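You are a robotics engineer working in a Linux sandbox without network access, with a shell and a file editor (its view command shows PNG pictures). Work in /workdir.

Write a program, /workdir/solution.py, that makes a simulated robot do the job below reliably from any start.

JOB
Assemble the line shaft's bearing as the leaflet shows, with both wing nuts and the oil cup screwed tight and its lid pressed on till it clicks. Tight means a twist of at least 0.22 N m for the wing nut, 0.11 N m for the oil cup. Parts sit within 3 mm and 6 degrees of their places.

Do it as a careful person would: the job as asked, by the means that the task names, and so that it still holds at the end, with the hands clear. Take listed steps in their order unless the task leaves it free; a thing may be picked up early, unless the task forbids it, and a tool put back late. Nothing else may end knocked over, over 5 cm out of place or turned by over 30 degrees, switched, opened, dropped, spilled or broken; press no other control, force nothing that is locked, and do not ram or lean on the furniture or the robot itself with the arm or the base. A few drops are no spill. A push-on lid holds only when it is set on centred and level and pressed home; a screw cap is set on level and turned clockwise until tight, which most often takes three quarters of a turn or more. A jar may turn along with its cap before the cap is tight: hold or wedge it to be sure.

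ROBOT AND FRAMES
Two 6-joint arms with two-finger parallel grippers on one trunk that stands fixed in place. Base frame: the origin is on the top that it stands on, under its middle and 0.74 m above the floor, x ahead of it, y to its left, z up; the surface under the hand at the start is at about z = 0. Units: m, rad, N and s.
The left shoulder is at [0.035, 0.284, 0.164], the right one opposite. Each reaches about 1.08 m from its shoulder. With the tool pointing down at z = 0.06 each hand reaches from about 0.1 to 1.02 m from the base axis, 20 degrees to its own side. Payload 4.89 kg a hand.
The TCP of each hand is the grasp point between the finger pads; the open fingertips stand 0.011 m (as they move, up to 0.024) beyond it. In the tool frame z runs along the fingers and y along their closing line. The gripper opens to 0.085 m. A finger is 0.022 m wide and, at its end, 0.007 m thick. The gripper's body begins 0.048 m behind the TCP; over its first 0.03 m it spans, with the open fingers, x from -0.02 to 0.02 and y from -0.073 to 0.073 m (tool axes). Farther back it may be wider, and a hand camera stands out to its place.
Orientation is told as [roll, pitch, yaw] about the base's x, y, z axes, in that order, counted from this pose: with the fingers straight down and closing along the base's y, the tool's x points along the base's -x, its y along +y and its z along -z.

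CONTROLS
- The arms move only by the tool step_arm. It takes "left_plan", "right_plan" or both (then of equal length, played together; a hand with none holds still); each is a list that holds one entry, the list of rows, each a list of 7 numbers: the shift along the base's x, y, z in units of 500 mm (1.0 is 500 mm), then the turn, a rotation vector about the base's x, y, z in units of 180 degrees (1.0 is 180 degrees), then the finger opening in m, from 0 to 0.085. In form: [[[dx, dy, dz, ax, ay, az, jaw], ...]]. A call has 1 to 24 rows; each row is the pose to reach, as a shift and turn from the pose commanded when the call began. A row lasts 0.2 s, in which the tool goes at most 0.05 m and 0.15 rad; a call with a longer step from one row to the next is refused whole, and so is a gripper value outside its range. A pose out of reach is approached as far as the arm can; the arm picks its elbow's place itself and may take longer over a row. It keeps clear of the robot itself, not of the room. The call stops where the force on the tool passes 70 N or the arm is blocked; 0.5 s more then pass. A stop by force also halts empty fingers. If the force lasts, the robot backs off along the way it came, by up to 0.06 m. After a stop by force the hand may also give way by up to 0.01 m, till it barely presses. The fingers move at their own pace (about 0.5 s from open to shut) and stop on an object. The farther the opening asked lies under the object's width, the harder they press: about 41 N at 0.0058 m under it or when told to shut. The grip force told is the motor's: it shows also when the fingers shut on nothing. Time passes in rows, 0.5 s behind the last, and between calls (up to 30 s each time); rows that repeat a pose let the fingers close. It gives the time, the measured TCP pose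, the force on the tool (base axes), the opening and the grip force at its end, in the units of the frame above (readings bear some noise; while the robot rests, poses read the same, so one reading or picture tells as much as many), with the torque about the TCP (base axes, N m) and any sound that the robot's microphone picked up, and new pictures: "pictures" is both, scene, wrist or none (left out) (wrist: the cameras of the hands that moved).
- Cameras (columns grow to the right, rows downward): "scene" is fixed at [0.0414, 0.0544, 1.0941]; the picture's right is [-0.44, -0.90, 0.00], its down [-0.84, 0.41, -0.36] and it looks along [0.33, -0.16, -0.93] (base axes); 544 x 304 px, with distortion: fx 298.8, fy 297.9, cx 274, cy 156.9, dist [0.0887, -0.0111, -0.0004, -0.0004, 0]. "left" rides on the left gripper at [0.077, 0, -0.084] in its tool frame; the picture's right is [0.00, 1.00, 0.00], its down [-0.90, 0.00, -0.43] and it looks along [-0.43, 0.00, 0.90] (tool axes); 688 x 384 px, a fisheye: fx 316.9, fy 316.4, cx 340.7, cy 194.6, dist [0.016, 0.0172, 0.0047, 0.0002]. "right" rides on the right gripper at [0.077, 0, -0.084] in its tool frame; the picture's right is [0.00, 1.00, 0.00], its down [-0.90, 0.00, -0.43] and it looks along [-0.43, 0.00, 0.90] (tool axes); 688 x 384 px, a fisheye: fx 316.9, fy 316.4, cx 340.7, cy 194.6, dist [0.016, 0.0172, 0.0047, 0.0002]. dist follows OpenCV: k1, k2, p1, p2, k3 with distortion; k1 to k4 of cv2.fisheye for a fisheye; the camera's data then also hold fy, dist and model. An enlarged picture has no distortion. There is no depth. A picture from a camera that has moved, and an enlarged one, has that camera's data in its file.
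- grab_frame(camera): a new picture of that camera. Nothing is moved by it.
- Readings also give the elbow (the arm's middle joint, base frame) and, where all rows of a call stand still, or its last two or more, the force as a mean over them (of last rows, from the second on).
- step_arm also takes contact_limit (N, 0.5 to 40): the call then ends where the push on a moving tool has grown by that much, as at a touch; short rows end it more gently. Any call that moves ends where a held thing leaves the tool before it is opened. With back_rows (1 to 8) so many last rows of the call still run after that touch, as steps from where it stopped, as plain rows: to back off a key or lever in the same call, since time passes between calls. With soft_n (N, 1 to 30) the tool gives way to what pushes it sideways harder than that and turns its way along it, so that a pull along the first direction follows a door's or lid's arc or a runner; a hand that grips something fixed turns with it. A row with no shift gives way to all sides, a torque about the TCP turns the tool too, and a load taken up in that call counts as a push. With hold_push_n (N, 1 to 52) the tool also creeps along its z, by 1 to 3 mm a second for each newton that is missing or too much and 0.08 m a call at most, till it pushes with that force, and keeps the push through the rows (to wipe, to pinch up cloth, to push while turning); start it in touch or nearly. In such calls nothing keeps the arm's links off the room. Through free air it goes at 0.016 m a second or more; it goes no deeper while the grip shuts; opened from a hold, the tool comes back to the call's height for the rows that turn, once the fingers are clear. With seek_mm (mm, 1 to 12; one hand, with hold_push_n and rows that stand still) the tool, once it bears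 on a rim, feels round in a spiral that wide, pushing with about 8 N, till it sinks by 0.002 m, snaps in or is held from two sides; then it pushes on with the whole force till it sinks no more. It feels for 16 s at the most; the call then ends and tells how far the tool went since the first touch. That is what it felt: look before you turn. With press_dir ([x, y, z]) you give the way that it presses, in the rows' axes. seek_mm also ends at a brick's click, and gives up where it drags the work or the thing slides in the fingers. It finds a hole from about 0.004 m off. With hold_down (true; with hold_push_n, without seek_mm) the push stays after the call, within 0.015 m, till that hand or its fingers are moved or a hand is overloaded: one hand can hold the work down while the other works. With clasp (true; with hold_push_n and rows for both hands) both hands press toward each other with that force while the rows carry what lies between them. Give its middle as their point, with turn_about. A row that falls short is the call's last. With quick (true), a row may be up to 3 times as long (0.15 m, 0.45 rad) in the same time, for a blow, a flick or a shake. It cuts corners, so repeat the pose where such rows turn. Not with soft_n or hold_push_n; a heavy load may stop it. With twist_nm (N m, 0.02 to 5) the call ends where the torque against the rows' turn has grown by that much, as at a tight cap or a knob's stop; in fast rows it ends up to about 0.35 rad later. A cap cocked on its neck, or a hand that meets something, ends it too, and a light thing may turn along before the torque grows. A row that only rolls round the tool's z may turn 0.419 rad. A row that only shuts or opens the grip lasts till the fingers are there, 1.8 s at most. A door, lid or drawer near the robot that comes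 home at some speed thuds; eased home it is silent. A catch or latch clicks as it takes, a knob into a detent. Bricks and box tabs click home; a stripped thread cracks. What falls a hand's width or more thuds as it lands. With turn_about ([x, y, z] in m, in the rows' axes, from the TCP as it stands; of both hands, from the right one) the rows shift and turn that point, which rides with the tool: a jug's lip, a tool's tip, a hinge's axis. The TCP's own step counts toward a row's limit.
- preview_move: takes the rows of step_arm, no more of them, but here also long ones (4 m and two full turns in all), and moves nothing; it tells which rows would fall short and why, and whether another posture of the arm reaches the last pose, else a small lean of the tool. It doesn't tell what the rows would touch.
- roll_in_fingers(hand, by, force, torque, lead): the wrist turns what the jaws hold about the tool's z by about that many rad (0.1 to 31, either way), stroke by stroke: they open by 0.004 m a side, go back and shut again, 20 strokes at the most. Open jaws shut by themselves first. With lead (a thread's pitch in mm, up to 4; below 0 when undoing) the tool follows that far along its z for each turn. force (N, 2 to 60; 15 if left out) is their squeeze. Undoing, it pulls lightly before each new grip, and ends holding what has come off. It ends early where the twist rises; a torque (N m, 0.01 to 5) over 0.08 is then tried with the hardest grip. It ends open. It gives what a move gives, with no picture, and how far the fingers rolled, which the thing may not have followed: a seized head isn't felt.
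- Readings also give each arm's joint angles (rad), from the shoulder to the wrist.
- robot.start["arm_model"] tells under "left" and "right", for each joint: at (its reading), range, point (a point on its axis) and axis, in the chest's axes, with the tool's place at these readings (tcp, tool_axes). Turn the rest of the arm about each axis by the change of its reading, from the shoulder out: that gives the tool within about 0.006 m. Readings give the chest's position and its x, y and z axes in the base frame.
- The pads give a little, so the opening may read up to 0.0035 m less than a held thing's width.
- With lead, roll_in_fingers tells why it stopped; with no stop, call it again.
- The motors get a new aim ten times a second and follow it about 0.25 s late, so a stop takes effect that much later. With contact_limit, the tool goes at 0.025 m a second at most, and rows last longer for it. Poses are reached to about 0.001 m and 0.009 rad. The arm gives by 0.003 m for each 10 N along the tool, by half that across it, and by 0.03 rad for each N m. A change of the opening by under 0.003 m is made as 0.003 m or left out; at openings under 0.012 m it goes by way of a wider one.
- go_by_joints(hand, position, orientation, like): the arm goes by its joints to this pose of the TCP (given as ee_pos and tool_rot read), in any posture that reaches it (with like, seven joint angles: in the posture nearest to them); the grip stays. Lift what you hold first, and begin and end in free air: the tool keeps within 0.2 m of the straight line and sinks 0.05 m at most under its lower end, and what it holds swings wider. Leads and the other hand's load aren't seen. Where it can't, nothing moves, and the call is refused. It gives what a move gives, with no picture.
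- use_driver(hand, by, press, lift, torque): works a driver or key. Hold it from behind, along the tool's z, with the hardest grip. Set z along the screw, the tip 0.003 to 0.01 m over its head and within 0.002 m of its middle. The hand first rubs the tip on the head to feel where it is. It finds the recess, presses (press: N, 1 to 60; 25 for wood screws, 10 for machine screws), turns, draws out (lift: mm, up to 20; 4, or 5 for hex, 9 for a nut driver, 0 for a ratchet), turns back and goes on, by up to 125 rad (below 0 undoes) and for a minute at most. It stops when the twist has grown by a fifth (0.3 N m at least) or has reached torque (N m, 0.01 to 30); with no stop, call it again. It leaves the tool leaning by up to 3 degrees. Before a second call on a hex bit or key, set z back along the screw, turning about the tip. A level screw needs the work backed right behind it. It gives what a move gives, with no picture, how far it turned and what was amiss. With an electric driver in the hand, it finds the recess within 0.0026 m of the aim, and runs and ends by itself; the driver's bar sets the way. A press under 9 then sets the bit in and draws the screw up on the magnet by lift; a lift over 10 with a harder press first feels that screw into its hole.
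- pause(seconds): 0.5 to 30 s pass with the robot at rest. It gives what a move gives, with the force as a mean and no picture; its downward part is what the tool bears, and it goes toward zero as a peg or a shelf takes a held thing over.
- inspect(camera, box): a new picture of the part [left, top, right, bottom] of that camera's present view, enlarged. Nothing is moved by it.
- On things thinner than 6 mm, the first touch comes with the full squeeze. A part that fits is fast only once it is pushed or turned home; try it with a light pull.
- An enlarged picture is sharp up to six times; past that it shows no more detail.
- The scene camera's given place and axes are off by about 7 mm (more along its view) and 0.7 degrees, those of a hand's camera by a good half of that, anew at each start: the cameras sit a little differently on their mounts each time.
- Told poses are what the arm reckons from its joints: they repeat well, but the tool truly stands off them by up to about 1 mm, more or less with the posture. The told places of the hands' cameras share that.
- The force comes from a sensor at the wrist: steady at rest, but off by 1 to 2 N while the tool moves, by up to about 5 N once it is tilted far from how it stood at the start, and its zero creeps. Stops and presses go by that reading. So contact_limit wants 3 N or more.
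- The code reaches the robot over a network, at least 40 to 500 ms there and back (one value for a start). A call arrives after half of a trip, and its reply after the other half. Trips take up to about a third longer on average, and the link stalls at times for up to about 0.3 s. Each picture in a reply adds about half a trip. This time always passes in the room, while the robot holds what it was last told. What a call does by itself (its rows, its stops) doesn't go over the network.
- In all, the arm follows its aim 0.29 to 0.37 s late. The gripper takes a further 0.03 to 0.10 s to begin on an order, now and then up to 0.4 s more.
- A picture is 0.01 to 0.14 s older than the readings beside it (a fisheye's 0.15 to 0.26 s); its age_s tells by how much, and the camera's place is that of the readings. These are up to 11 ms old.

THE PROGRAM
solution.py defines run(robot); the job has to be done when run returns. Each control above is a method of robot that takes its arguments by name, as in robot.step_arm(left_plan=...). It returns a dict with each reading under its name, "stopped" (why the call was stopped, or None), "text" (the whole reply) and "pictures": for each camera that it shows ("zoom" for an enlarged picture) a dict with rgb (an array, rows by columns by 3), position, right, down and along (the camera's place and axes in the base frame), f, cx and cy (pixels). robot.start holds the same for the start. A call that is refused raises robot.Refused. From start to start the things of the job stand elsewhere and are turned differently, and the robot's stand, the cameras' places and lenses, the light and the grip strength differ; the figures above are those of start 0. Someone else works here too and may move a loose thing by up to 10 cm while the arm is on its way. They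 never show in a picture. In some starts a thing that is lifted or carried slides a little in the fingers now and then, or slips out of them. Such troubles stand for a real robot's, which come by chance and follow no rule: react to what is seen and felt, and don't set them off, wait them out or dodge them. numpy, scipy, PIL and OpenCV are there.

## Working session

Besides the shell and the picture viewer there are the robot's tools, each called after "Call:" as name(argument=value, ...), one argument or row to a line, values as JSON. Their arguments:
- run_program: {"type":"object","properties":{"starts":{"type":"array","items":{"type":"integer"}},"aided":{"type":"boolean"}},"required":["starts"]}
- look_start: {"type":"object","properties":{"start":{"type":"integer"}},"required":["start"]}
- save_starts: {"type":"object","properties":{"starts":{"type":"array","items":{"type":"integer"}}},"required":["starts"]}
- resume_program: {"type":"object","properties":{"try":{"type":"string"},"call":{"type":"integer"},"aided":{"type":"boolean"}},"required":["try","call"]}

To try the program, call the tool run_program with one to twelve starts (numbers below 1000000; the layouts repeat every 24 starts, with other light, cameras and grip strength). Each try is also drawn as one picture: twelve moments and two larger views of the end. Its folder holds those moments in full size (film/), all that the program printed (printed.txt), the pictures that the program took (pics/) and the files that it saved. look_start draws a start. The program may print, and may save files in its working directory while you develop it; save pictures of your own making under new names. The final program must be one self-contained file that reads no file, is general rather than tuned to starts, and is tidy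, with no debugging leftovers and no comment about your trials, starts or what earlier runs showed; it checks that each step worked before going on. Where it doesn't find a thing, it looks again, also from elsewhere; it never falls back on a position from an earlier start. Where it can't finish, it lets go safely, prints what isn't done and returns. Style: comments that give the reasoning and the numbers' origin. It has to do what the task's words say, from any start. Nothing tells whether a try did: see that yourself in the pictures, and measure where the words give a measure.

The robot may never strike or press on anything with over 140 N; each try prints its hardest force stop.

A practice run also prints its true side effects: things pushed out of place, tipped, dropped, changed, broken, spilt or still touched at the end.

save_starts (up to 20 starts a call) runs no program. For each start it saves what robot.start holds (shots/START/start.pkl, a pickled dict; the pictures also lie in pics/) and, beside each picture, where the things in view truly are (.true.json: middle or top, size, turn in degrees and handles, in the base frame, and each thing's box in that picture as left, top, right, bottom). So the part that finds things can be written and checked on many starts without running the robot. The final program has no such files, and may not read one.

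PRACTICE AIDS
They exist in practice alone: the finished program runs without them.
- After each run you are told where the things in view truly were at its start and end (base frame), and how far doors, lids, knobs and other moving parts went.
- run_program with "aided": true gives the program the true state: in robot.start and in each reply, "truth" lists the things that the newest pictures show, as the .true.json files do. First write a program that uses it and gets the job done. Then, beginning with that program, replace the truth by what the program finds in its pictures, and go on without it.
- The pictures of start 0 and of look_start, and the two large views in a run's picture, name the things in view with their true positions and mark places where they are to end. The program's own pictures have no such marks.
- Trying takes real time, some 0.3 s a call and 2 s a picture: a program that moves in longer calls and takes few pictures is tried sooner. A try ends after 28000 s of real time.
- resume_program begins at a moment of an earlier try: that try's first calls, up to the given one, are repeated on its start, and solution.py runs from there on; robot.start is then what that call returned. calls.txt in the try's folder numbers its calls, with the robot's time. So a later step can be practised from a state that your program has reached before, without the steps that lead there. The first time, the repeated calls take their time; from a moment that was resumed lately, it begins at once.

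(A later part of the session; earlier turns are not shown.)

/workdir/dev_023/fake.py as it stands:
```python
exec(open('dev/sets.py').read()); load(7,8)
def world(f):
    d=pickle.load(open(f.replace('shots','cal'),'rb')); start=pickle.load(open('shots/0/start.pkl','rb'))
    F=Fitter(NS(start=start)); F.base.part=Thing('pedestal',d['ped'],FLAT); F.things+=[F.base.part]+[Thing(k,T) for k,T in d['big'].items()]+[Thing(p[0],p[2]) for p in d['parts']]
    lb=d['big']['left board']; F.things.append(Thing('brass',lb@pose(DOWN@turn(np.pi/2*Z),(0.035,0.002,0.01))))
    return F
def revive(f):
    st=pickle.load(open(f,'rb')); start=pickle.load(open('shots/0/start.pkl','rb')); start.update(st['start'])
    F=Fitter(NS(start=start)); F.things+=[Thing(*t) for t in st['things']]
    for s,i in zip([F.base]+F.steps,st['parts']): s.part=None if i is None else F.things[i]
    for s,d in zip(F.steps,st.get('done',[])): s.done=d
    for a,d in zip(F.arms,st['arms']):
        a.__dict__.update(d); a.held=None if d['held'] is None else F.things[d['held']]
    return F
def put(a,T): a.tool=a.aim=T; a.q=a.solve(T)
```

Call:
run_program(
  starts=[145,147,149,153,157,163],
  aided=true,
)

```text
start 145: the program ran to its end; ended at 2254 s after 1024 calls; force stops 0; side effects: none; picture: runs/036_start145/film.png
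truly, at the start (base frame, m): bearing pedestal middle [0.226, 0.044, 0.05], turned -128.0 degrees; half brass middle [0.235, 0.232, 0.018], turned -74.0 degrees; half brass middle [0.365, 0.337, 0.023], turned 90.0 degrees; collared shaft middle [0.37, 0.273, 0.029], turned -90.0 degrees; boxwood spacer middle [0.316, 0.218, 0.012], turned -20.0 degrees; boxwood spacer middle [0.259, 0.345, 0.016], turned -56.0 degrees; iron yoke middle [0.267, -0.221, 0.03], turned 51.0 degrees; wing nut middle [0.389, -0.091, 0.009], turned 13.0 degrees; wing nut middle [0.403, -0.338, 0.007], turned -180.0 degrees; oil cup middle [0.503, -0.299, 0.015], turned -48.0 degrees; oil cup lid middle [0.323, -0.336, 0.015], turned -74.0 degrees; bearing leaflet middle [0.583, 0.117, 0.133], turned -92.0 degrees; new carrot seed tin middle [0.42, -0.68, 0.141], turned -74.0 degrees; left bearing board middle [0.33, 0.335, 0.015], turned -90.0 degrees
truly, at the end (base frame, m): bearing pedestal middle [0.226, 0.044, 0.05], turned -128.0 degrees; half brass middle [0.226, 0.044, 0.053], turned -128.0 degrees; half brass middle [0.226, 0.044, 0.078], turned 53.0 degrees; collared shaft middle [0.226, 0.044, 0.065], turned -128.0 degrees; boxwood spacer middle [0.263, 0.091, 0.072], turned -24.0 degrees; boxwood spacer middle [0.19, -0.004, 0.072], turned -76.0 degrees; iron yoke middle [0.226, 0.044, 0.097], turned 52.0 degrees; wing nut middle [0.189, -0.003, 0.102], turned -141.0 degrees; wing nut middle [0.263, 0.091, 0.102], turned -122.0 degrees; oil cup middle [0.226, 0.044, 0.13], turned 90.0 degrees; oil cup lid middle [0.226, 0.044, 0.155], turned 42.0 degrees; new carrot seed tin middle [0.42, -0.68, 0.141], turned -74.0 degrees; stone dish middle [0.23, -0.7, 0.146], turned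 -14.0 degrees; left bearing board middle [0.33, 0.335, 0.015], turned -90.0 degrees; right bearing board middle [0.33, -0.215, 0.01], turned -90.0 degrees
truly, parts that move: cabbage seed drawer slides from 0 (shut) to 195 (open) mm: 0 at the start, 0 to 0 on the way, 0 at the end
RETEST first wing nut yaw,z before (-141.0, 0.102) after (-142.0, 0.102) twist [(0.01, 24.4), (0.02, 24.4), (0.02, 24.4), (0.03, 24.4), (0.07, 24.8), (0.13, 25.6), (0.24, 26.4), (0.37, 26.4)]
RETEST second wing nut yaw,z before (-122.0, 0.102) after (-122.0, 0.102) twist [(0.0, 24.4), (0.04, 24.8), (0.02, 24.8), (0.03, 25.2), (0.08, 25.2), (0.09, 25.2), (0.16, 26.0), (0.26, 26.8)]
RETEST oil cup yaw,z before (90.0, 0.13) after (90.0, 0.13) twist [0.24]
UNDONE []
peak MB 570 real 2764 sim 2254.2 pictures 145

start 147: the program ran to its end; ended at 2065 s after 987 calls; force stops 0; side effects: none; picture: runs/036_start147/film.png
truly, at the start (base frame, m): bearing pedestal middle [0.238, 0.049, 0.05], turned 171.0 degrees; half brass middle [0.252, 0.235, 0.023], turned -130.0 degrees; half brass middle [0.365, 0.337, 0.023], turned 90.0 degrees; collared shaft middle [0.441, 0.446, 0.018], turned 12.0 degrees; boxwood spacer middle [0.253, 0.359, 0.016], turned -153.0 degrees; boxwood spacer middle [0.212, 0.443, 0.006], turned 23.0 degrees; iron yoke middle [0.214, -0.112, 0.027], turned -151.0 degrees; wing nut middle [0.357, -0.224, 0.017], turned -109.0 degrees; wing nut middle [0.419, -0.093, 0.017], turned 123.0 degrees; oil cup middle [0.324, -0.309, 0.014], turned -169.0 degrees; oil cup lid middle [0.443, -0.224, 0.012], turned 21.0 degrees; bearing leaflet middle [0.607, 0.075, 0.133], turned -85.0 degrees; right bearing board middle [0.329, -0.178,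 0.01], turned -95.0 degrees; left bearing board middle [0.33, 0.335, 0.015], turned -90.0 degrees; lantern leaflet middle [0.941, 0.32, 0.133], turned 90.0 degrees
truly, at the end (base frame, m): bearing pedestal middle [0.238, 0.05, 0.05], turned 171.0 degrees; half brass middle [0.238, 0.049, 0.053], turned 171.0 degrees; half brass middle [0.238, 0.049, 0.078], turned -10.0 degrees; collared shaft middle [0.238, 0.049, 0.065], turned 171.0 degrees; boxwood spacer middle [0.178, 0.059, 0.072], turned 156.0 degrees; boxwood spacer middle [0.297, 0.04, 0.072], turned -40.0 degrees; iron yoke middle [0.238, 0.049, 0.097], turned -9.0 degrees; wing nut middle [0.297, 0.04, 0.102], turned 50.0 degrees; wing nut middle [0.178, 0.059, 0.102], turned -139.0 degrees; oil cup middle [0.238, 0.049, 0.13], turned 36.0 degrees; oil cup lid middle [0.238, 0.049, 0.155], turned 65.0 degrees; new carrot seed tin middle [0.42, -0.68, 0.141], turned -74.0 degrees; stone dish middle [0.23, -0.7, 0.146], turned -14.0 degrees; left bearing board middle [0.33, 0.335, 0.015], turned -90.0 degrees
truly, parts that move: cabbage seed drawer slides from 0 (shut) to 195 (open) mm: 0 at the start, 0 to 0 on the way, 0 at the end
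RETEST first wing nut yaw,z before (50.0, 0.102) after (50.0, 0.102) twist [(0.0, 24.5), (0.0, 24.5), (0.01, 24.5), (0.02, 24.5), (0.02, 24.5), (0.06, 24.8), (0.17, 25.2), (0.27, 25.9)]
RETEST second wing nut yaw,z before (-139.0, 0.102) after (-139.0, 0.102) twist [(0.0, 24.1), (-0.01, 24.1), (0.0, 24.1), (0.0, 24.1), (0.0, 24.1), (0.04, 24.8), (0.14, 25.2), (0.3, 25.9)]
RETEST oil cup yaw,z before (36.0, 0.13) after (36.0, 0.13) twist [0.31]
UNDONE []
peak MB 568 real 2651 sim 2065.2 pictures 137

start 149: the program ran to its end; ended at 1844 s after 1033 calls; force stops 0; side effects: none; picture: runs/036_start149/film.png
truly, at the start (base frame, m): bearing pedestal middle [0.26, -0.068, 0.05], turned 3.0 degrees; half brass middle [0.188, 0.3, 0.013], turned 102.0 degrees; half brass middle [0.324, 0.175, 0.023], turned 90.0 degrees; collared shaft middle [0.396, 0.276, 0.023], turned 147.0 degrees; boxwood spacer middle [0.303, 0.08, 0.016], turned 118.0 degrees; boxwood spacer middle [0.222, 0.096, 0.016], turned 159.0 degrees; iron yoke middle [0.222, -0.378, 0.03], turned -23.0 degrees; wing nut middle [0.291, -0.491, 0.007], turned 24.0 degrees; wing nut middle [0.364, -0.451, 0.017], turned 13.0 degrees; oil cup middle [0.249, -0.234, 0.014], turned 109.0 degrees; oil cup lid middle [0.379, -0.262, 0.022], turned -115.0 degrees; bearing leaflet middle [0.535, -0.076, 0.133], turned -87.0 degrees; new carrot seed tin middle [0.37, -0.83, 0.141], turned -74.0 degrees; left bearing board middle [0.289, 0.173, 0.015], turned -90.0 degrees
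truly, at the end (base frame, m): bearing pedestal middle [0.26, -0.068, 0.05], turned 3.0 degrees; half brass middle [0.26, -0.068, 0.053], turned -177.0 degrees; half brass middle [0.26, -0.068, 0.078], turned -177.0 degrees; collared shaft middle [0.26, -0.069, 0.065], turned 3.0 degrees; boxwood spacer middle [0.319, -0.066, 0.072], turned -116.0 degrees; boxwood spacer middle [0.2, -0.07, 0.072], turned 123.0 degrees; iron yoke middle [0.26, -0.068, 0.097], turned 2.0 degrees; wing nut middle [0.2, -0.071, 0.102], turned 45.0 degrees; wing nut middle [0.32, -0.065, 0.102], turned -133.0 degrees; oil cup middle [0.26, -0.068, 0.13], turned -170.0 degrees; oil cup lid middle [0.26, -0.068, 0.155], turned 164.0 degrees; right bearing board middle [0.28, -0.365, 0.01], turned -90.0 degrees; new carrot seed tin middle [0.37, -0.83, 0.141], turned -74.0 degrees; stone dish middle [0.18, -0.85, 0.146], turned -14.0 degrees
truly, parts that move: cabbage seed drawer slides from 0 (shut) to 195 (open) mm: 0 at the start, 0 to 0 on the way, 0 at the end; tomato seed drawer slides from 0 (shut) to 195 (open) mm: 0 at the start, 0 to 0 on the way, 0 at the end
RETEST first wing nut yaw,z before (45.0, 0.102) after (44.0, 0.102) twist [(0.03, 24.1), (0.0, 24.1), (0.05, 24.5), (0.08, 24.1), (0.1, 24.8), (0.18, 25.5), (0.25, 25.5), (0.31, 26.2)]
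RETEST second wing nut yaw,z before (-133.0, 0.102) after (-133.0, 0.102) twist [(0.04, 24.1), (0.06, 24.5), (0.08, 24.5), (0.08, 24.5), (0.12, 24.5), (0.13, 24.5), (0.18, 25.2), (0.32, 25.9)]
RETEST oil cup yaw,z before (-170.0, 0.13) after (-170.0, 0.13) twist [0.0, -0.02, 0.04, 0.16]
UNDONE []
peak MB 568 real 2609 sim 1843.7 pictures 143

start 153: the program ran to its end; ended at 2166 s after 1123 calls; force stops 0; side effects: none; picture: runs/036_start153/film.png
truly, at the start (base frame, m): bearing pedestal middle [0.295, 0.047, 0.05], turned -1.0 degrees; half brass middle [0.218, 0.447, 0.013], turned -26.0 degrees; half brass middle [0.365, 0.335, 0.023], turned 89.0 degrees; collared shaft middle [0.396, 0.441, 0.023], turned -170.0 degrees; boxwood spacer middle [0.299, 0.467, 0.006], turned -151.0 degrees; boxwood spacer middle [0.286, 0.275, 0.016], turned -78.0 degrees; iron yoke middle [0.238, -0.175, 0.03], turned -109.0 degrees; wing nut middle [0.451, -0.292, 0.01], turned -172.0 degrees; wing nut middle [0.343, -0.127, 0.017], turned -58.0 degrees; oil cup middle [0.461, -0.161, 0.015], turned 49.0 degrees; oil cup lid middle [0.407, -0.12, 0.022], turned -101.0 degrees; bearing leaflet middle [0.593, 0.15, 0.133], turned -96.0 degrees; right bearing board middle [0.334, -0.208, 0.01], turned -86.0 degrees
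truly, at the end (base frame, m): bearing pedestal middle [0.295, 0.047, 0.05], turned -1.0 degrees; half brass middle [0.295, 0.047, 0.053], turned -1.0 degrees; half brass middle [0.295, 0.047, 0.078], turned 179.0 degrees; collared shaft middle [0.295, 0.047, 0.065], turned -1.0 degrees; boxwood spacer middle [0.236, 0.048, 0.072], turned 43.0 degrees; boxwood spacer middle [0.355, 0.045, 0.072], turned 171.0 degrees; iron yoke middle [0.295, 0.047, 0.097], turned -2.0 degrees; wing nut middle [0.235, 0.048, 0.102], turned -136.0 degrees; wing nut middle [0.355, 0.045, 0.102], turned -123.0 degrees; oil cup middle [0.295, 0.047, 0.13], turned 68.0 degrees; oil cup lid middle [0.295, 0.047, 0.155], turned 135.0 degrees; new carrot seed tin middle [0.42, -0.68, 0.141], turned -74.0 degrees; stone dish middle [0.23, -0.7, 0.146], turned -14.0 degrees; left bearing board middle [0.33, 0.333, 0.015], turned -91.0 degrees; right bearing board middle [0.334, -0.208, 0.01], turned -86.0 degrees
truly, parts that move: cabbage seed drawer slides from 0 (shut) to 195 (open) mm: 0 at the start, 0 to 0 on the way, 0 at the end
RETEST first wing nut yaw,z before (-136.0, 0.102) after (-136.0, 0.102) twist [(0.01, 24.1), (0.01, 24.1), (-0.01, 24.1), (0.0, 24.1), (0.02, 24.4), (0.04, 24.9), (0.14, 25.2), (0.26, 26.1)]
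RETEST second wing nut yaw,z before (-123.0, 0.102) after (-123.0, 0.102) twist [(0.0, 24.1), (0.01, 24.1), (0.01, 24.1), (0.01, 24.1), (0.0, 24.1), (0.05, 24.4), (0.16, 25.2), (0.28, 26.1)]
RETEST oil cup yaw,z before (68.0, 0.13) after (68.0, 0.13) twist [0.01, -0.05, -0.08, -0.07, -0.07, -0.09, 0.07, 0.18]
UNDONE []
peak MB 576 real 2978 sim 2166.2 pictures 167

start 157: the program ran to its end; ended at 2195 s after 1057 calls; force stops 0; side effects: none; picture: runs/036_start157/film.png
truly, at the start (base frame, m): bearing pedestal middle [0.242, 0.066, 0.05], turned -93.0 degrees; half brass middle [0.2, 0.458, 0.018], turned -149.0 degrees; half brass middle [0.315, 0.337, 0.023], turned 90.0 degrees; collared shaft middle [0.334, 0.197, 0.018], turned 81.0 degrees; boxwood spacer middle [0.171, 0.252, 0.012], turned 152.0 degrees; boxwood spacer middle [0.396, 0.425, 0.006], turned 56.0 degrees; iron yoke middle [0.234, -0.258, 0.03], turned -15.0 degrees; wing nut middle [0.36, -0.092, 0.009], turned -99.0 degrees; wing nut middle [0.3, -0.338, 0.011], turned -18.0 degrees; oil cup middle [0.459, -0.282, 0.015], turned 151.0 degrees; oil cup lid middle [0.286, -0.151, 0.022], turned -127.0 degrees; bearing leaflet middle [0.546, 0.052, 0.133], turned -99.0 degrees; right bearing board middle [0.28, -0.215, 0.01], turned -90.0 degrees; left bearing board middle [0.28, 0.335, 0.015], turned -90.0 degrees; lantern leaflet middle [0.891, 0.32, 0.133], turned 90.0 degrees
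truly, at the end (base frame, m): bearing pedestal middle [0.242, 0.066, 0.05], turned -93.0 degrees; half brass middle [0.243, 0.066, 0.053], turned -93.0 degrees; half brass middle [0.243, 0.066, 0.078], turned -93.0 degrees; collared shaft middle [0.243, 0.066, 0.065], turned -93.0 degrees; boxwood spacer middle [0.24, 0.007, 0.072], turned 130.0 degrees; boxwood spacer middle [0.245, 0.127, 0.072], turned -19.0 degrees; iron yoke middle [0.243, 0.066, 0.097], turned -93.0 degrees; wing nut middle [0.239, 0.006, 0.102], turned -132.0 degrees; wing nut middle [0.245, 0.126, 0.102], turned -120.0 degrees; oil cup middle [0.243, 0.066, 0.13], turned 90.0 degrees; oil cup lid middle [0.243, 0.066, 0.155], turned -113.0 degrees; new carrot seed tin middle [0.37, -0.68, 0.141], turned -74.0 degrees; stone dish middle [0.18, -0.7, 0.146], turned -14.0 degrees; left bearing board middle [0.28, 0.335, 0.015], turned -90.0 degrees; right bearing board middle [0.28, -0.215, 0.01], turned -90.0 degrees
truly, parts that move: cabbage seed drawer slides from 0 (shut) to 195 (open) mm: 0 at the start, 0 to 0 on the way, 0 at the end
RETEST first wing nut yaw,z before (-132.0, 0.102) after (-132.0, 0.102) twist [(0.02, 24.8), (0.02, 24.8), (0.04, 24.8), (0.03, 24.8), (0.09, 25.2), (0.13, 25.6), (0.18, 26.0), (0.32, 26.4)]
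RETEST second wing nut yaw,z before (-120.0, 0.102) after (-120.0, 0.102) twist [(0.0, 24.1), (0.03, 24.4), (0.05, 24.4), (0.04, 24.4), (0.1, 24.8), (0.09, 24.8), (0.14, 25.2), (0.27, 26.0)]
RETEST failed the yoke is not where it was
UNDONE []
peak MB 582 real 2701 sim 2194.8 pictures 150

start 163: the program ran to its end; ended at 1948 s after 1002 calls; force stops 0; side effects: none; picture: runs/036_start163/film.png
truly, at the start (base frame, m): bearing pedestal middle [0.261, 0.013, 0.05], turned -65.0 degrees; half brass middle [0.21, 0.414, 0.013], turned -3.0 degrees; half brass middle [0.365, 0.287, 0.023], turned 90.0 degrees; collared shaft middle [0.37, 0.223, 0.029], turned -90.0 degrees; boxwood spacer middle [0.213, 0.195, 0.006], turned -41.0 degrees; boxwood spacer middle [0.215, 0.266, 0.006], turned -124.0 degrees; iron yoke middle [0.32, -0.329, 0.03], turned 171.0 degrees; wing nut middle [0.366, -0.182, 0.017], turned 29.0 degrees; wing nut middle [0.422, -0.418, 0.007], turned -2.0 degrees; oil cup middle [0.52, -0.224, 0.015], turned -151.0 degrees; oil cup lid middle [0.351, -0.257, 0.022], turned 156.0 degrees; bearing leaflet middle [0.605, 0.013, 0.133], turned -84.0 degrees; left bearing board middle [0.33, 0.285, 0.015], turned -90.0 degrees; right bearing board middle [0.344, -0.282, 0.01], turned -92.0 degrees
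truly, at the end (base frame, m): bearing pedestal middle [0.261, 0.013, 0.05], turned -65.0 degrees; half brass middle [0.261, 0.013, 0.053], turned 114.0 degrees; half brass middle [0.261, 0.013, 0.078], turned -65.0 degrees; collared shaft middle [0.262, 0.013, 0.065], turned 114.0 degrees; boxwood spacer middle [0.286, -0.041, 0.072], turned -139.0 degrees; boxwood spacer middle [0.236, 0.068, 0.072], turned -22.0 degrees; iron yoke middle [0.262, 0.013, 0.097], turned 115.0 degrees; wing nut middle [0.286, -0.041, 0.102], turned -137.0 degrees; wing nut middle [0.236, 0.068, 0.102], turned -135.0 degrees; oil cup middle [0.262, 0.013, 0.13], turned 13.0 degrees; oil cup lid middle [0.262, 0.013, 0.155], turned -135.0 degrees; new carrot seed tin middle [0.42, -0.73, 0.141], turned -74.0 degrees; stone dish middle [0.23, -0.75, 0.146], turned -14.0 degrees; left bearing board middle [0.33, 0.285, 0.015], turned -90.0 degrees; right bearing board middle [0.344, -0.282, 0.01], turned -92.0 degrees
truly, parts that move: cabbage seed drawer slides from 0 (shut) to 195 (open) mm: 0 at the start, 0 to 0 on the way, 0 at the end
RETEST first wing nut yaw,z before (-137.0, 0.102) after (-137.0, 0.102) twist [(-0.01, 23.9), (-0.02, 23.9), (0.0, 23.9), (-0.01, 24.3), (0.04, 24.3), (0.16, 25.1), (0.23, 25.5), (0.42, 26.2)]
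RETEST second wing nut yaw,z before (-135.0, 0.102) after (-135.0, 0.102) twist [(0.06, 24.3), (0.06, 24.3), (-0.02, 27.0), (0.04, 28.1), (0.05, 28.1), (0.1, 28.5), (0.23, 28.9), (0.35, 29.6)]
RETEST oil cup yaw,z before (13.0, 0.13) after (13.0, 0.13) twist [-0.01, 0.21]
UNDONE []
peak MB 568 real 2804 sim 1947.6 pictures 137
```

```bash
cd /workdir; for s in 145 147 149 153 157 163; do echo == $s; grep "^# [a-z].*: " runs/036_start$s/log.txt | grep -v "in place\|checkpoint\|RETEST f.rst\|RETEST sec" | cut -c1-150; done
```

```text
== 145
# first wing nut: the nut lay where it could not be taken for mounting
# first wing nut: tightened with 0.67 N m
# second wing nut: tightened with 0.67 N m
# oil cup: tightened with 0.25 N m
# lid: clicked home
== 147
# first wing nut: the nut lay where it could not be taken for mounting
# first wing nut: tightened with 0.58 N m
# second wing nut: tightened with 0.63 N m
# oil cup: tightened with 0.36 N m
# lid: clicked home
== 149
# first wing nut: tightened with 0.45 N m
# second wing nut: tightened with 0.71 N m
# oil cup: tightened with 0.48 N m
# lid: the lid has slipped out
# lid: clicked home
== 153
# lower half brass: the brass lay where it could not be taken for mounting
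# upper half brass: the brass is not where it was
# first wing nut: the nut lay where it could not be taken for mounting
# first wing nut: tightened with 0.63 N m
# second wing nut: tightened with 0.67 N m
# oil cup: tightened with 0.34 N m
# lid: clicked home
== 157
# first wing nut: the nut lay where it could not be taken for mounting
# first wing nut: tightened with 0.47 N m
# second wing nut: tightened with 0.47 N m
# oil cup: tightened with 0.49 N m
# lid: clicked home
== 163
# first wing nut: tightened with 0.47 N m
# second wing nut: tightened with 0.65 N m
# oil cup: tightened with 0.40 N m
# lid: clicked home
```

```bash
cd /workdir; grep -n -B14 -A12 "RETEST failed" runs/036_start157/log.txt | cut -c1-190; sed -n 104,126p dev/p8_job.py; sed -n 296,318p dev/p8_job.py
```

```text
1067-955 t1987.3 step_arm right_plan=6 | [0.24   0.066  0.1907] F[-0.1 -0.2  0. ] M[ 0.03 -0.03 -0.03] w0.042 g0.0
1068-956 t1990.0 step_arm right_plan=9 contact_limit=5 | [0.2403 0.0661 0.1556] F[0.2 0.4 0.3] M[-0.07  0.02 -0.02] w0.042 g0.0
1069-957 t1991.3 pause seconds=0.5 | [0.3296 0.4991 0.3304] F[ 0.4 -0.2 -0.6] M[0.06 0.09 0.  ] w0.0848 g0.1 | [0.2403 0.0661 0.1557] F[0.2 0.6 0.3] M[-0.09  0.01 -0.02] w0.042 g0.1
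1070-958 t1992.8 step_arm right_plan=2 | [0.2403 0.0664 0.1559] F[0.3 2.  1. ] M[-0.01  0.02 -0.02] w0.0283 g45.1
1071-959 t1994.3 step_arm right_plan=3 | [0.2404 0.0664 0.1559] F[0.6 0.5 0.6] M[-0.08  0.06  0.18] w0.0283 g45.1
1072-960 t1995.9 step_arm right_plan=2 | [0.2404 0.0664 0.1559] F[-0.1  0.4  0.1] M[-0.06 -0.03 -0.02] w0.042 g0.0
1073-961 t1998.0 step_arm right_plan=6 | [0.2403 0.066  0.2061] F[ 0.   0.2 -0.3] M[-0.03  0.   -0.03] w0.042 g0.1
1074-962 t2000.2 step_arm right_plan=6 | [0.2541 0.0579 0.2616] F[ 0.6 -0.9 -0.5] M[ 0.12  0.06 -0.07] w0.0852 g0.0
1075-963 t2002.0 pause seconds=1.0 | [0.3296 0.4991 0.3304] F[ 0.4 -0.1 -0.7] M[0.05 0.11 0.  ] w0.0848 g0.1 | [0.2541 0.0579 0.2615] F[ 0.2 -0.6 -0.4] M[ 0.08  0.01 -0.06] w0.0852 g0.0
1076-964 inspect right
1077-965 t2005.1 step_arm right_plan=8 | [0.2538 0.0746 0.2616] F[-0.3 -0.4  0.1] M[ 0.08 -0.09 -0.05] w0.0852 g0.1
1078-966 t2006.8 pause seconds=1.0 | [0.3296 0.499  0.3304] F[ 0.4 -0.2 -0.6] M[0.05 0.1  0.  ] w0.0848 g0.1 | [0.2538 0.0746 0.2617] F[-0.2 -1.   0.2] M[ 0.14 -0.08 -0.07] w0.0852 g0.1
1079-967 inspect right
1080-#    inspect 0.77 0.24 [3.7, -1.2, 6.4] true-est [-0.4 -0.9 -0.9] tilt 0 yaw 90.0
1081:# RETEST failed the yoke is not where it was
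1082-#    ==== lid
1083-968 t2013.4 step_arm right_plan=22 | [ 0.3912 -0.4162  0.3365] F[-0.1  0.1 -0.5] M[-0.01 -0.02 -0.03] w0.0852 g0.1
1084-969 t2015.7 step_arm right_plan=6 | [ 0.3303 -0.5001  0.3299] F[ 0.8  0.2 -0.2] M[-0.03  0.11 -0.03] w0.0852 g0.0
1085-970 t2017.4 step_arm left_plan=4 | [0.2927 0.4374 0.313 ] F[ 0.4 -0.1 -0.7] M[ 0.    0.09 -0.04] w0.0848 g0.1
1086-971 t2019.2 pause seconds=1.0 | [0.2928 0.4375 0.3129] F[ 0.8 -0.3 -0.6] M[ 0.01  0.12 -0.05] w0.0848 g0.1 | [ 0.3304 -0.5003  0.33  ] F[ 0.2  0.4 -0.7] M[-0.06  0.02 -0.04] w0.0852 g0.
1087-972 inspect left
1088-973 t2023.2 step_arm left_plan=13 | [0.3571 0.312  0.3115] F[-0.2 -0.6 -1.2] M[0.17 0.03 0.01] w0.0848 g0.1
1089-974 t2025.1 pause seconds=1.0 | [0.3571 0.3121 0.3114] F[-0.1 -0.5 -1.3] M[0.16 0.04 0.02] w0.0848 g0.0 | [ 0.3305 -0.5002  0.33  ] F[ 0.5  0.4 -0.6] M[-0.06  0.06 -0.03] w0.0852 g0.1
1090-975 inspect left
1091-976 t2028.1 step_arm left_plan=8 | [0.2824 0.0656 0.3114] F[ 0.3  0.3 -1. ] M[0.07 0.07 0.07] w0.0848 g0.0
1092-977 t2029.9 pause seconds=1.0 | [0.2826 0.0659 0.3115] F[ 0.2  0.4 -1.2] M[0.07 0.06 0.06] w0.0848 g0.0 | [ 0.3304 -0.5003  0.33  ] F[ 0.6  0.2 -0.6] M[-0.04  0.07 -0.03] w0.0852 g0.1
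1093-978 inspect left
        return min(self.arms, key=lambda a: np.linalg.norm(a.base - thing.middle))

    def ride_along(self):
        """What is mounted goes where the pedestal goes."""
        for step in self.steps:
            if step.done:
                twins = (spin(circle(120)[:, None] * Z) if step.kind in TIGHT
                         else step.part.shape.twins(60))
                step.part.T = min(step.target @ twins, key=lambda T: gap(T, step.part.T)[1])

    def confirm(self, kind, T, view, reach, others):
        """How well a thing still shows where it is believed to be."""
        check = Thing(kind, T, (0.02, 0.02, 0.02, reach, reach, MM))
        fit([check], [view], reach * np.array([2, 1.5, 1, 1]), others)
        return check.match

    def aim_camera(self, arm, eye, at, yaw, half):
        arm.jaw = WIDE
        arm.travel(frame(heading(np.array(yaw)), at - eye, eye) @ inv(LENS))
        arm.pause(SETTLE)
        return arm.picture(at, half)

    def overview(self, arm, stations):
    def inspect(self, arm, step):
        """Measure how the step's part sits on its mate. One that is not on its place at all
        counts as loose again."""
        part, mate = step.part, step.on.part
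        place = apply(step.target, part.shape.middle)
        views = self.two_looks(arm, place, max(part.shape.radius + 0.02, 0.05), (0.55, 0.8))
        turns = circle(24)[:24 // part.shape.fold] if step.kind in TIGHT else [0]
        twin = min(part.shape.twins(), key=lambda T: gap(step.target @ T, part.T)[1])
        poses = [step.above(up) @ twin @ spin(a * Z)
                 for up in np.arange(0, step.short + 0.0051, 0.005) for a in turns]
        best = best_fit(step.kind, poses, views, mm(5, 4, 3, 2, 1.5, 1.2), self.others(part))
        part.T, part.leeway = best.T, best.leeway
        fit([part, mate], views, mm(2.5, 2, 1.5, 1.2, 1, 1), self.things)
        if mate.match < FAIR:
            self.stale = True
            raise Trouble(f'the {mate.kind} is not where it was')
        if part.match < FAIR or not step.begun(part):
            step.part = None
            raise Trouble(f'the {step.name} is not on its place')


# ------------------------------------------------------------------- handling
```

```bash
cd /workdir; cat tmp/pics.py | head -30; grep -n "inspect [lr]" runs/036_start157/log.txt | awk -F: '{print NR": "$2}' | sed -n 128,140p; grep -h "#    inspect" runs/036*/log.txt | awk '{print $4}' | sort -n | head -12 | tr '\n' ' '; echo;  grep -h "#    inspect" runs/03[2-6]*/log.txt | wc -l;  grep "#    inspect" runs/03[2-6]*/log.txt | awk '$4<0.55' | cut -c1-140
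```

```text
exec(open('dev/fake.py').read())
# pics.py run first last [cols size]: the program's pictures with what it believed drawn in
S=shots(sys.argv[1],int(sys.argv[2]),int(sys.argv[3]))
V,arms=mkviews(S); size=int(sys.argv[5]) if len(sys.argv)>5 else 420; ims=[]
for v,z in zip(V,S):
    im=cv2.resize(np.uint8(255*(v.rgb[:,:,::-1]/255.)**0.7),(size,size),interpolation=cv2.INTER_AREA)
    cv2.putText(im,f"{z['n']} {z['hand']}",(4,16),0,0.55,(0,255,255),2); ims.append(im)
sheet(ims,int(sys.argv[4]) if len(sys.argv)>4 else 3)
128: 972 inspect left
129: 975 inspect left
130: 978 inspect left
131: 981 inspect left
132: 984 inspect left
133: 987 inspect left
134: 990 inspect left
135: 994 inspect right
136: 997 inspect right
137: 1000 inspect right
138: 1003 inspect right
139: 1006 inspect right
140: 1009 inspect right
0.24 0.64 0.66 0.66 0.67 0.68 0.68 0.68 0.69 0.69 0.69 0.7 
218
runs/036_start157/log.txt:#    inspect 0.77 0.24 [3.7, -1.2, 6.4] true-est [-0.4 -0.9 -0.9] tilt 0 yaw 90.0
```

```bash
cd /workdir; python tmp/pics.py runs/036_start157 944 967 4 400 2>&1 | tail -3; grep -n "#    inspect" runs/036_start157/log.txt | tail -4; grep -n "def fit" -A75 dev/p4_view.py | sed -n 1,120p
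```

```text
    S=shots(sys.argv[1],int(sys.argv[2]),int(sys.argv[3]))
  File "<string>", line 19, in shots
FileNotFoundError: [Errno 2] No such file or directory: 'runs/runs/036_start157/shots.bin'
910:#    inspect 0.69 0.76 [0.7, -1.0, 11.4] true-est [ 1.8 -0.6 -0.8] tilt 0 yaw -120.0
1062:#    inspect 0.8 0.84 [0.2, -0.1, 14.2] true-est [ 1.4 -1.2 -1.4] tilt 0 yaw 90.0
1080:#    inspect 0.77 0.24 [3.7, -1.2, 6.4] true-est [-0.4 -0.9 -0.9] tilt 0 yaw 90.0
1179:#    inspect 0.83 0.83 [0.5, 0.1, 29.6] true-est [ 0.7 -0.7 -0.1] tilt 0 yaw -113.0
134:def fit(things, views, reaches, others=(), calibrate=False, wobble=0.4 * MM):
135-    """Move the things till their edges lie on the pictures' edges.
136-
137-    There is one round of least squares for each of the 'reaches', which tell how far from the
138-    model an edge is looked for. Each thing has a shape, a pose T and 'leeway': how far its pose
139-    may stray from where it began, as three angles and three shifts in its own axes. Every view
140-    may be off by about 'wobble', as the arms' reckoning is. With 'calibrate' the cameras' mounts
141-    are fitted too. Sets each thing's 'match', the mean clearness of its edges.
142-    """
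143-    arms = list({v.arm.name: v.arm for v in views}.values()) if calibrate else []
144-    first_view, first_arm = 6 * len(things), 6 * len(things) + 3 * len(views)
145-    leeway = np.concatenate([t.leeway for t in things] + [[wobble] * 3] * len(views)
146-                            + [[0.01] * 3 + [0.005] * 3] * len(arms))
147-    state = np.zeros(len(leeway))
148-    state[first_arm:] = [x for a in arms for x in (*rotvec(a.mount[:3, :3]), *a.mount[:3, 3])]
149-    for n, reach in enumerate(reaches):
150-        if n % 3 == 0:
151-            pairs = [(i, j, Edges(v, t.shape, t.T, [o for o in others if o is not t]))
152-                     for i, t in enumerate(things) for j, v in enumerate(views)]
153-            pairs = [p for p in pairs if len(p[2].points) >= 12]
154-        if not pairs:
155-            break
156-        rows, offsets, weights, matches = [], [], [], np.zeros((len(things), 2))
157-        for i, j, edges in pairs:
158-            thing, slot = things[i], slice(first_view + 3 * j, first_view + 3 * j + 3)
159-            wide = max(reach, 2 * edges.pixel)
160-            points, across, offset, clear = edges.search(shift(state[slot]) @ thing.T, wide)
161-            row = np.zeros((len(points), len(state)))
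162-            local = across @ thing.T[:3, :3]
163-            lever = edges.points - thing.shape.middle
164-            row[:, 6 * i:6 * i + 6] = np.hstack([np.cross(lever, local), local])
165-            row[:, slot] = across
166-            if calibrate:
167-                k, T = first_arm + 6 * arms.index(views[j].arm), views[j].T
168-                local = across @ T[:3, :3]
169-                row[:, k:k + 6] = -np.hstack([np.cross(apply(inv(T), points), local), local])
170-            rows.append(row / wide)
171-            offsets.append(offset / wide)
172-            # Neighbouring points err alike, so a whole outline counts as 60 readings.
173-            weights.append(60 * edges.share * edges.weight * clear / 0.3 ** 2)
174-            matches[i] += edges.share * (edges.weight @ clear), edges.share
175-        J, r, w = np.concatenate(rows), np.concatenate(offsets), np.concatenate(weights)
176-        step = np.zeros(len(state))
177-        for scale in (1.0, 0.4, 0.25):
178-            trust = w / (1 + ((r - J @ step) / scale) ** 2)
179-            step = np.linalg.solve(J.T @ (J * trust[:, None]) + np.diag(leeway ** -2.0),
180-                                   J.T @ (trust * r) - state / leeway ** 2)
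181-        state += step
182-        for thing, d, (total, share) in zip(things, step[:first_view].reshape(-1, 6), matches):
183-            middle = thing.shape.middle
184-            thing.T = thing.T @ shift(middle + d[3:]) @ spin(d[:3]) @ shift(-middle)
185-            thing.match, thing.shown = total / max(share, 1e-6), share
186-        for arm, d in zip(arms, step[first_arm:].reshape(-1, 6)):
187-            arm.mount = arm.mount @ pose(turn(d[:3]), d[3:])
```

View /workdir/tmp/v.png

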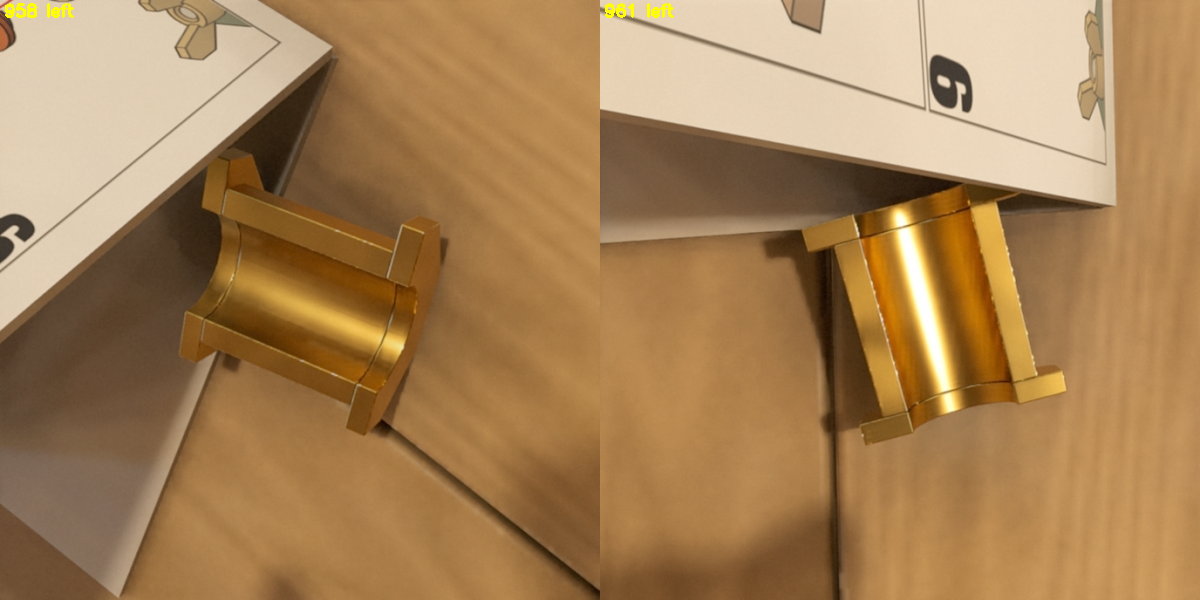

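```bash
cd /workdir; python tmp/pics.py 036_start157 944 967 4 400 2>&1 | tail -3; sed -n 1040,1066p runs/036_start157/log.txt | cut -c1-160; cat dev/fake.py | head -50; sed -n 243,250p dev/p8_job.py
```

```text
932 t1944.4 step_arm left_plan=4 | [0.2423 0.066  0.1558] F[ 0.3  0.1 -0.5] M[0.   0.11 0.19] w0.0283 g45.0
933 t1945.7 pause seconds=0.5 | [0.2423 0.066  0.1558] F[ 0.1 -0.3 -0.5] M[0.04 0.07 0.19] w0.0283 g44.9 | [ 0.3302 -0.4995  0.3301] F[-0.1 -0.3 -0.1] M[ 0.03 -
934 t1947.5 step_arm left_plan=4 | [0.2422 0.0659 0.1558] F[ 0.2  0.1 -0.3] M[-0.02  0.07  0.22] w0.0283 g44.9
935 t1948.7 pause seconds=0.5 | [0.2422 0.0659 0.1558] F[ 0.1 -0.1 -0.2] M[0.   0.07 0.19] w0.0283 g45.0 | [ 0.3302 -0.4995  0.3301] F[-0.3 -0.3 -0.1] M[ 0.04 -
936 t1950.5 step_arm left_plan=4 | [0.2422 0.0659 0.1558] F[-0.2  0.  -0.5] M[0.01 0.04 0.2 ] w0.0283 g44.6
937 t1951.8 pause seconds=0.5 | [0.2422 0.0659 0.1558] F[ 0.1  0.  -0.2] M[0.01 0.06 0.18] w0.0283 g44.8 | [ 0.3302 -0.4995  0.3301] F[-0.5 -0.3 -0.2] M[ 0.03 -
938 t1953.5 step_arm left_plan=4 | [0.2422 0.0659 0.1558] F[ 0.1  0.  -0.3] M[0.   0.07 0.2 ] w0.0283 g44.7
939 t1954.8 pause seconds=0.5 | [0.2422 0.0659 0.1558] F[ 0.2 -0.1 -0.2] M[0.02 0.09 0.19] w0.0283 g44.8 | [ 0.3302 -0.4995  0.3301] F[-0.1 -0.6 -0.2] M[ 0.08 -
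940 t1956.5 step_arm left_plan=4 | [0.2422 0.0659 0.1558] F[ 0.   0.1 -0.3] M[0.   0.07 0.19] w0.0283 g44.9
941 t1958.2 step_arm left_plan=4 | [0.2422 0.0659 0.1558] F[ 0.4 -0.2 -0.5] M[0.03 0.11 0.2 ] w0.0283 g44.9
942 t1959.5 pause seconds=0.5 | [0.2422 0.0659 0.1558] F[ 0.7 -0.3 -0.2] M[0.04 0.16 0.2 ] w0.0283 g44.8 | [ 0.3302 -0.4995  0.3301] F[ 0.1 -0.5 -0.1] M[ 0.06  
943 t1961.3 step_arm left_plan=4 | [0.2422 0.066  0.1558] F[ 0.2  0.1 -0.5] M[0.02 0.08 0.49] w0.0283 g44.4
944 t1962.6 pause seconds=0.5 | [0.2422 0.066  0.1558] F[ 0.   0.2 -0.1] M[0.01 0.04 0.51] w0.0289 g44.9 | [ 0.3302 -0.4995  0.3301] F[-0.3 -0.4 -0.3] M[ 0.04 -
#    tighten 0.49
945 t1964.1 step_arm left_plan=2 | [0.2422 0.066  0.1557] F[ 0.6 -0.3 -0.3] M[0.06 0.12 0.01] w0.042 g0.0
946 t1966.2 step_arm left_plan=6 | [0.2421 0.066  0.2058] F[ 0.7 -0.4 -0.5] M[0.07 0.13 0.  ] w0.042 g0.0
947 t1967.8 step_arm left_plan=3 | [0.2501 0.0793 0.2626] F[ 0.2 -0.3 -0.2] M[ 0.03  0.06 -0.06] w0.0848 g0.1
948 t1969.6 pause seconds=1.0 | [0.25   0.0793 0.2624] F[ 0.2 -0.1 -0.2] M[ 0.    0.05 -0.06] w0.0848 g0.0 | [ 0.3303 -0.4995  0.3301] F[-0.3 -0.2 -0.1] M[ 0.01
949 inspect left
950 t1973.1 step_arm left_plan=10 | [0.2333 0.0788 0.2618] F[ 0.6  0.4 -0.5] M[-0.04  0.13 -0.04] w0.0848 g0.1
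951 t1974.9 pause seconds=1.0 | [0.2334 0.0787 0.2618] F[ 0.5  0.4 -0.5] M[-0.04  0.12 -0.04] w0.0848 g0.0 | [ 0.3302 -0.4995  0.3301] F[-0.2 -0.3 -0.1] M[ 0.03
952 inspect left
#    inspect 0.8 0.84 [0.2, -0.1, 14.2] true-est [ 1.4 -1.2 -1.4] tilt 0 yaw 90.0
# oil cup: tightened with 0.49 N m
# checkpoint 8 at call 952, t 1975, real 2532
953 t1979.3 step_arm left_plan=12 | [0.3296 0.4991 0.3306] F[ 0.1 -0.3 -0.6] M[0.06 0.06 0.  ] w0.0848 g0.0
954 t1985.1 step_arm right_plan=24 | [ 0.3525 -0.0401  0.2295] F[-0.3  0.  -0.3] M[ 0.   -0.06 -0.02] w0.042 g0.0
exec(open('dev/sets.py').read()); load(7,8)
def world(f):
    d=pickle.load(open(f.replace('shots','cal'),'rb')); start=pickle.load(open('shots/0/start.pkl','rb'))
    F=Fitter(NS(start=start)); F.base.part=Thing('pedestal',d['ped'],FLAT); F.things+=[F.base.part]+[Thing(k,T) for k,T in d['big'].items()]+[Thing(p[0],p[2]) for p in d['parts']]
    lb=d['big']['left board']; F.things.append(Thing('brass',lb@pose(DOWN@turn(np.pi/2*Z),(0.035,0.002,0.01))))
    return F
def revive(f):
    st=pickle.load(open(f,'rb')); start=pickle.load(open('shots/0/start.pkl','rb')); start.update(st['start'])
    F=Fitter(NS(start=start)); F.things+=[Thing(*t) for t in st['things']]
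    for s,i in zip([F.base]+F.steps,st['parts']): s.part=None if i is None else F.things[i]
    for s,d in zip(F.steps,st.get('done',[])): s.done=d
    for a,d in zip(F.arms,st['arms']):
        a.__dict__.update(d); a.held=None if d['held'] is None else F.things[d['held']]
    return F
def put(a,T): a.tool=a.aim=T; a.q=a.solve(T)
def shots(run,a=0,b=1e9):
    if os.path.exists(f'runs/{run}/shots.pkl'): S=pickle.load(open(f'runs/{run}/shots.pkl','rb'))
    else:
        S=[]; f=open(f'runs/{run}/shots.bin','rb')
        while f.peek(1): S.append(pickle.load(f))
    return [z for z in S if a<=z['n']<=b]
    def two_looks(self, arm, point, half, slants):
        """Close pictures from two sides."""
        arm.other.park()
        arm.jaw = WIDE
        view = arm.look(point, half, slants=slants)
        return [view, arm.look(point, half, slants=slants, cost=lambda tools: 10.0 * (
            angle(apply(tools, LENS[:3, 3]) - point, view.eye - point) < 0.5))]
```

View /workdir/tmp/v.png

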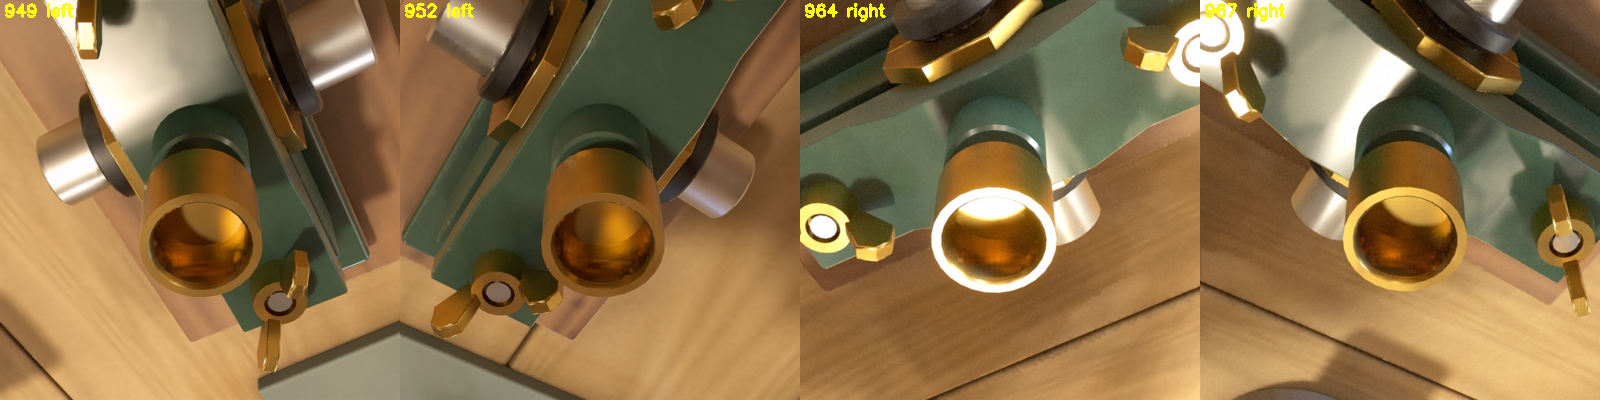

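```bash
cd /workdir; cp -r dev dev_bak_036; cat dev/p[1-9]_*.py > solution.py; python -m py_compile solution.py; wc -l solution.py; grep -n '.\{101,\}' solution.py; grep -n -i "truth\|open(\|pickle\|debug\|TODO\|\brun [0-9]\|trial\|start [0-9]" solution.py; grep -n "print(" solution.py; sed -n 1,40p solution.py
```

```text
2557 solution.py
2488:        print(f'{step.name}: {result}')
2533:                print(f'{step.name}: {trouble}')
2535:                print(f'{step.name}: {error}')
2557:    print(f'Not done: {undone}.' if undone else 'The bearing is assembled.')
"""Assembles the line shaft's bearing with two arms and their hand cameras.

The leaflet's order is: lower half brass, shaft, upper half brass, two spacers, yoke, two wing
nuts, oil cup, lid. Every step goes the same way:

1. Find the part. Models of the kit are matched with the edges in pictures from several sides,
   first from high above, then from close by. The bare pedestal also calibrates the cameras.
2. Take it so that it can be mounted. One that lies the wrong way up changes hands in the air.
3. Hold it over its place while both cameras measure part and place together, and lower it by
   feel. Nuts and cup are then screwed till the twist is there, the lid pressed till it clicks.
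4. Look at the result. Whatever went wrong, the hands are emptied and the step is begun again
   from new pictures.

Lengths are in metres and in the base frame unless they are marked as mm. Poses are 4 x 4 matrices.
"""
import collections
import contextlib
import functools
import itertools
import operator
import re

import cv2
import numpy as np
from numpy.lib.stride_tricks import sliding_window_view
from scipy import ndimage
from scipy.sparse import csgraph
from scipy.spatial.transform import Rotation

MM = 0.001
X, Y, Z = np.eye(3)
first = operator.itemgetter(0)


# ------------------------------------------------------------------ geometry

def unit(v):
    v = np.asarray(v, float)
    return v / (np.linalg.norm(v, axis=-1, keepdims=True) + 1e-12)
```

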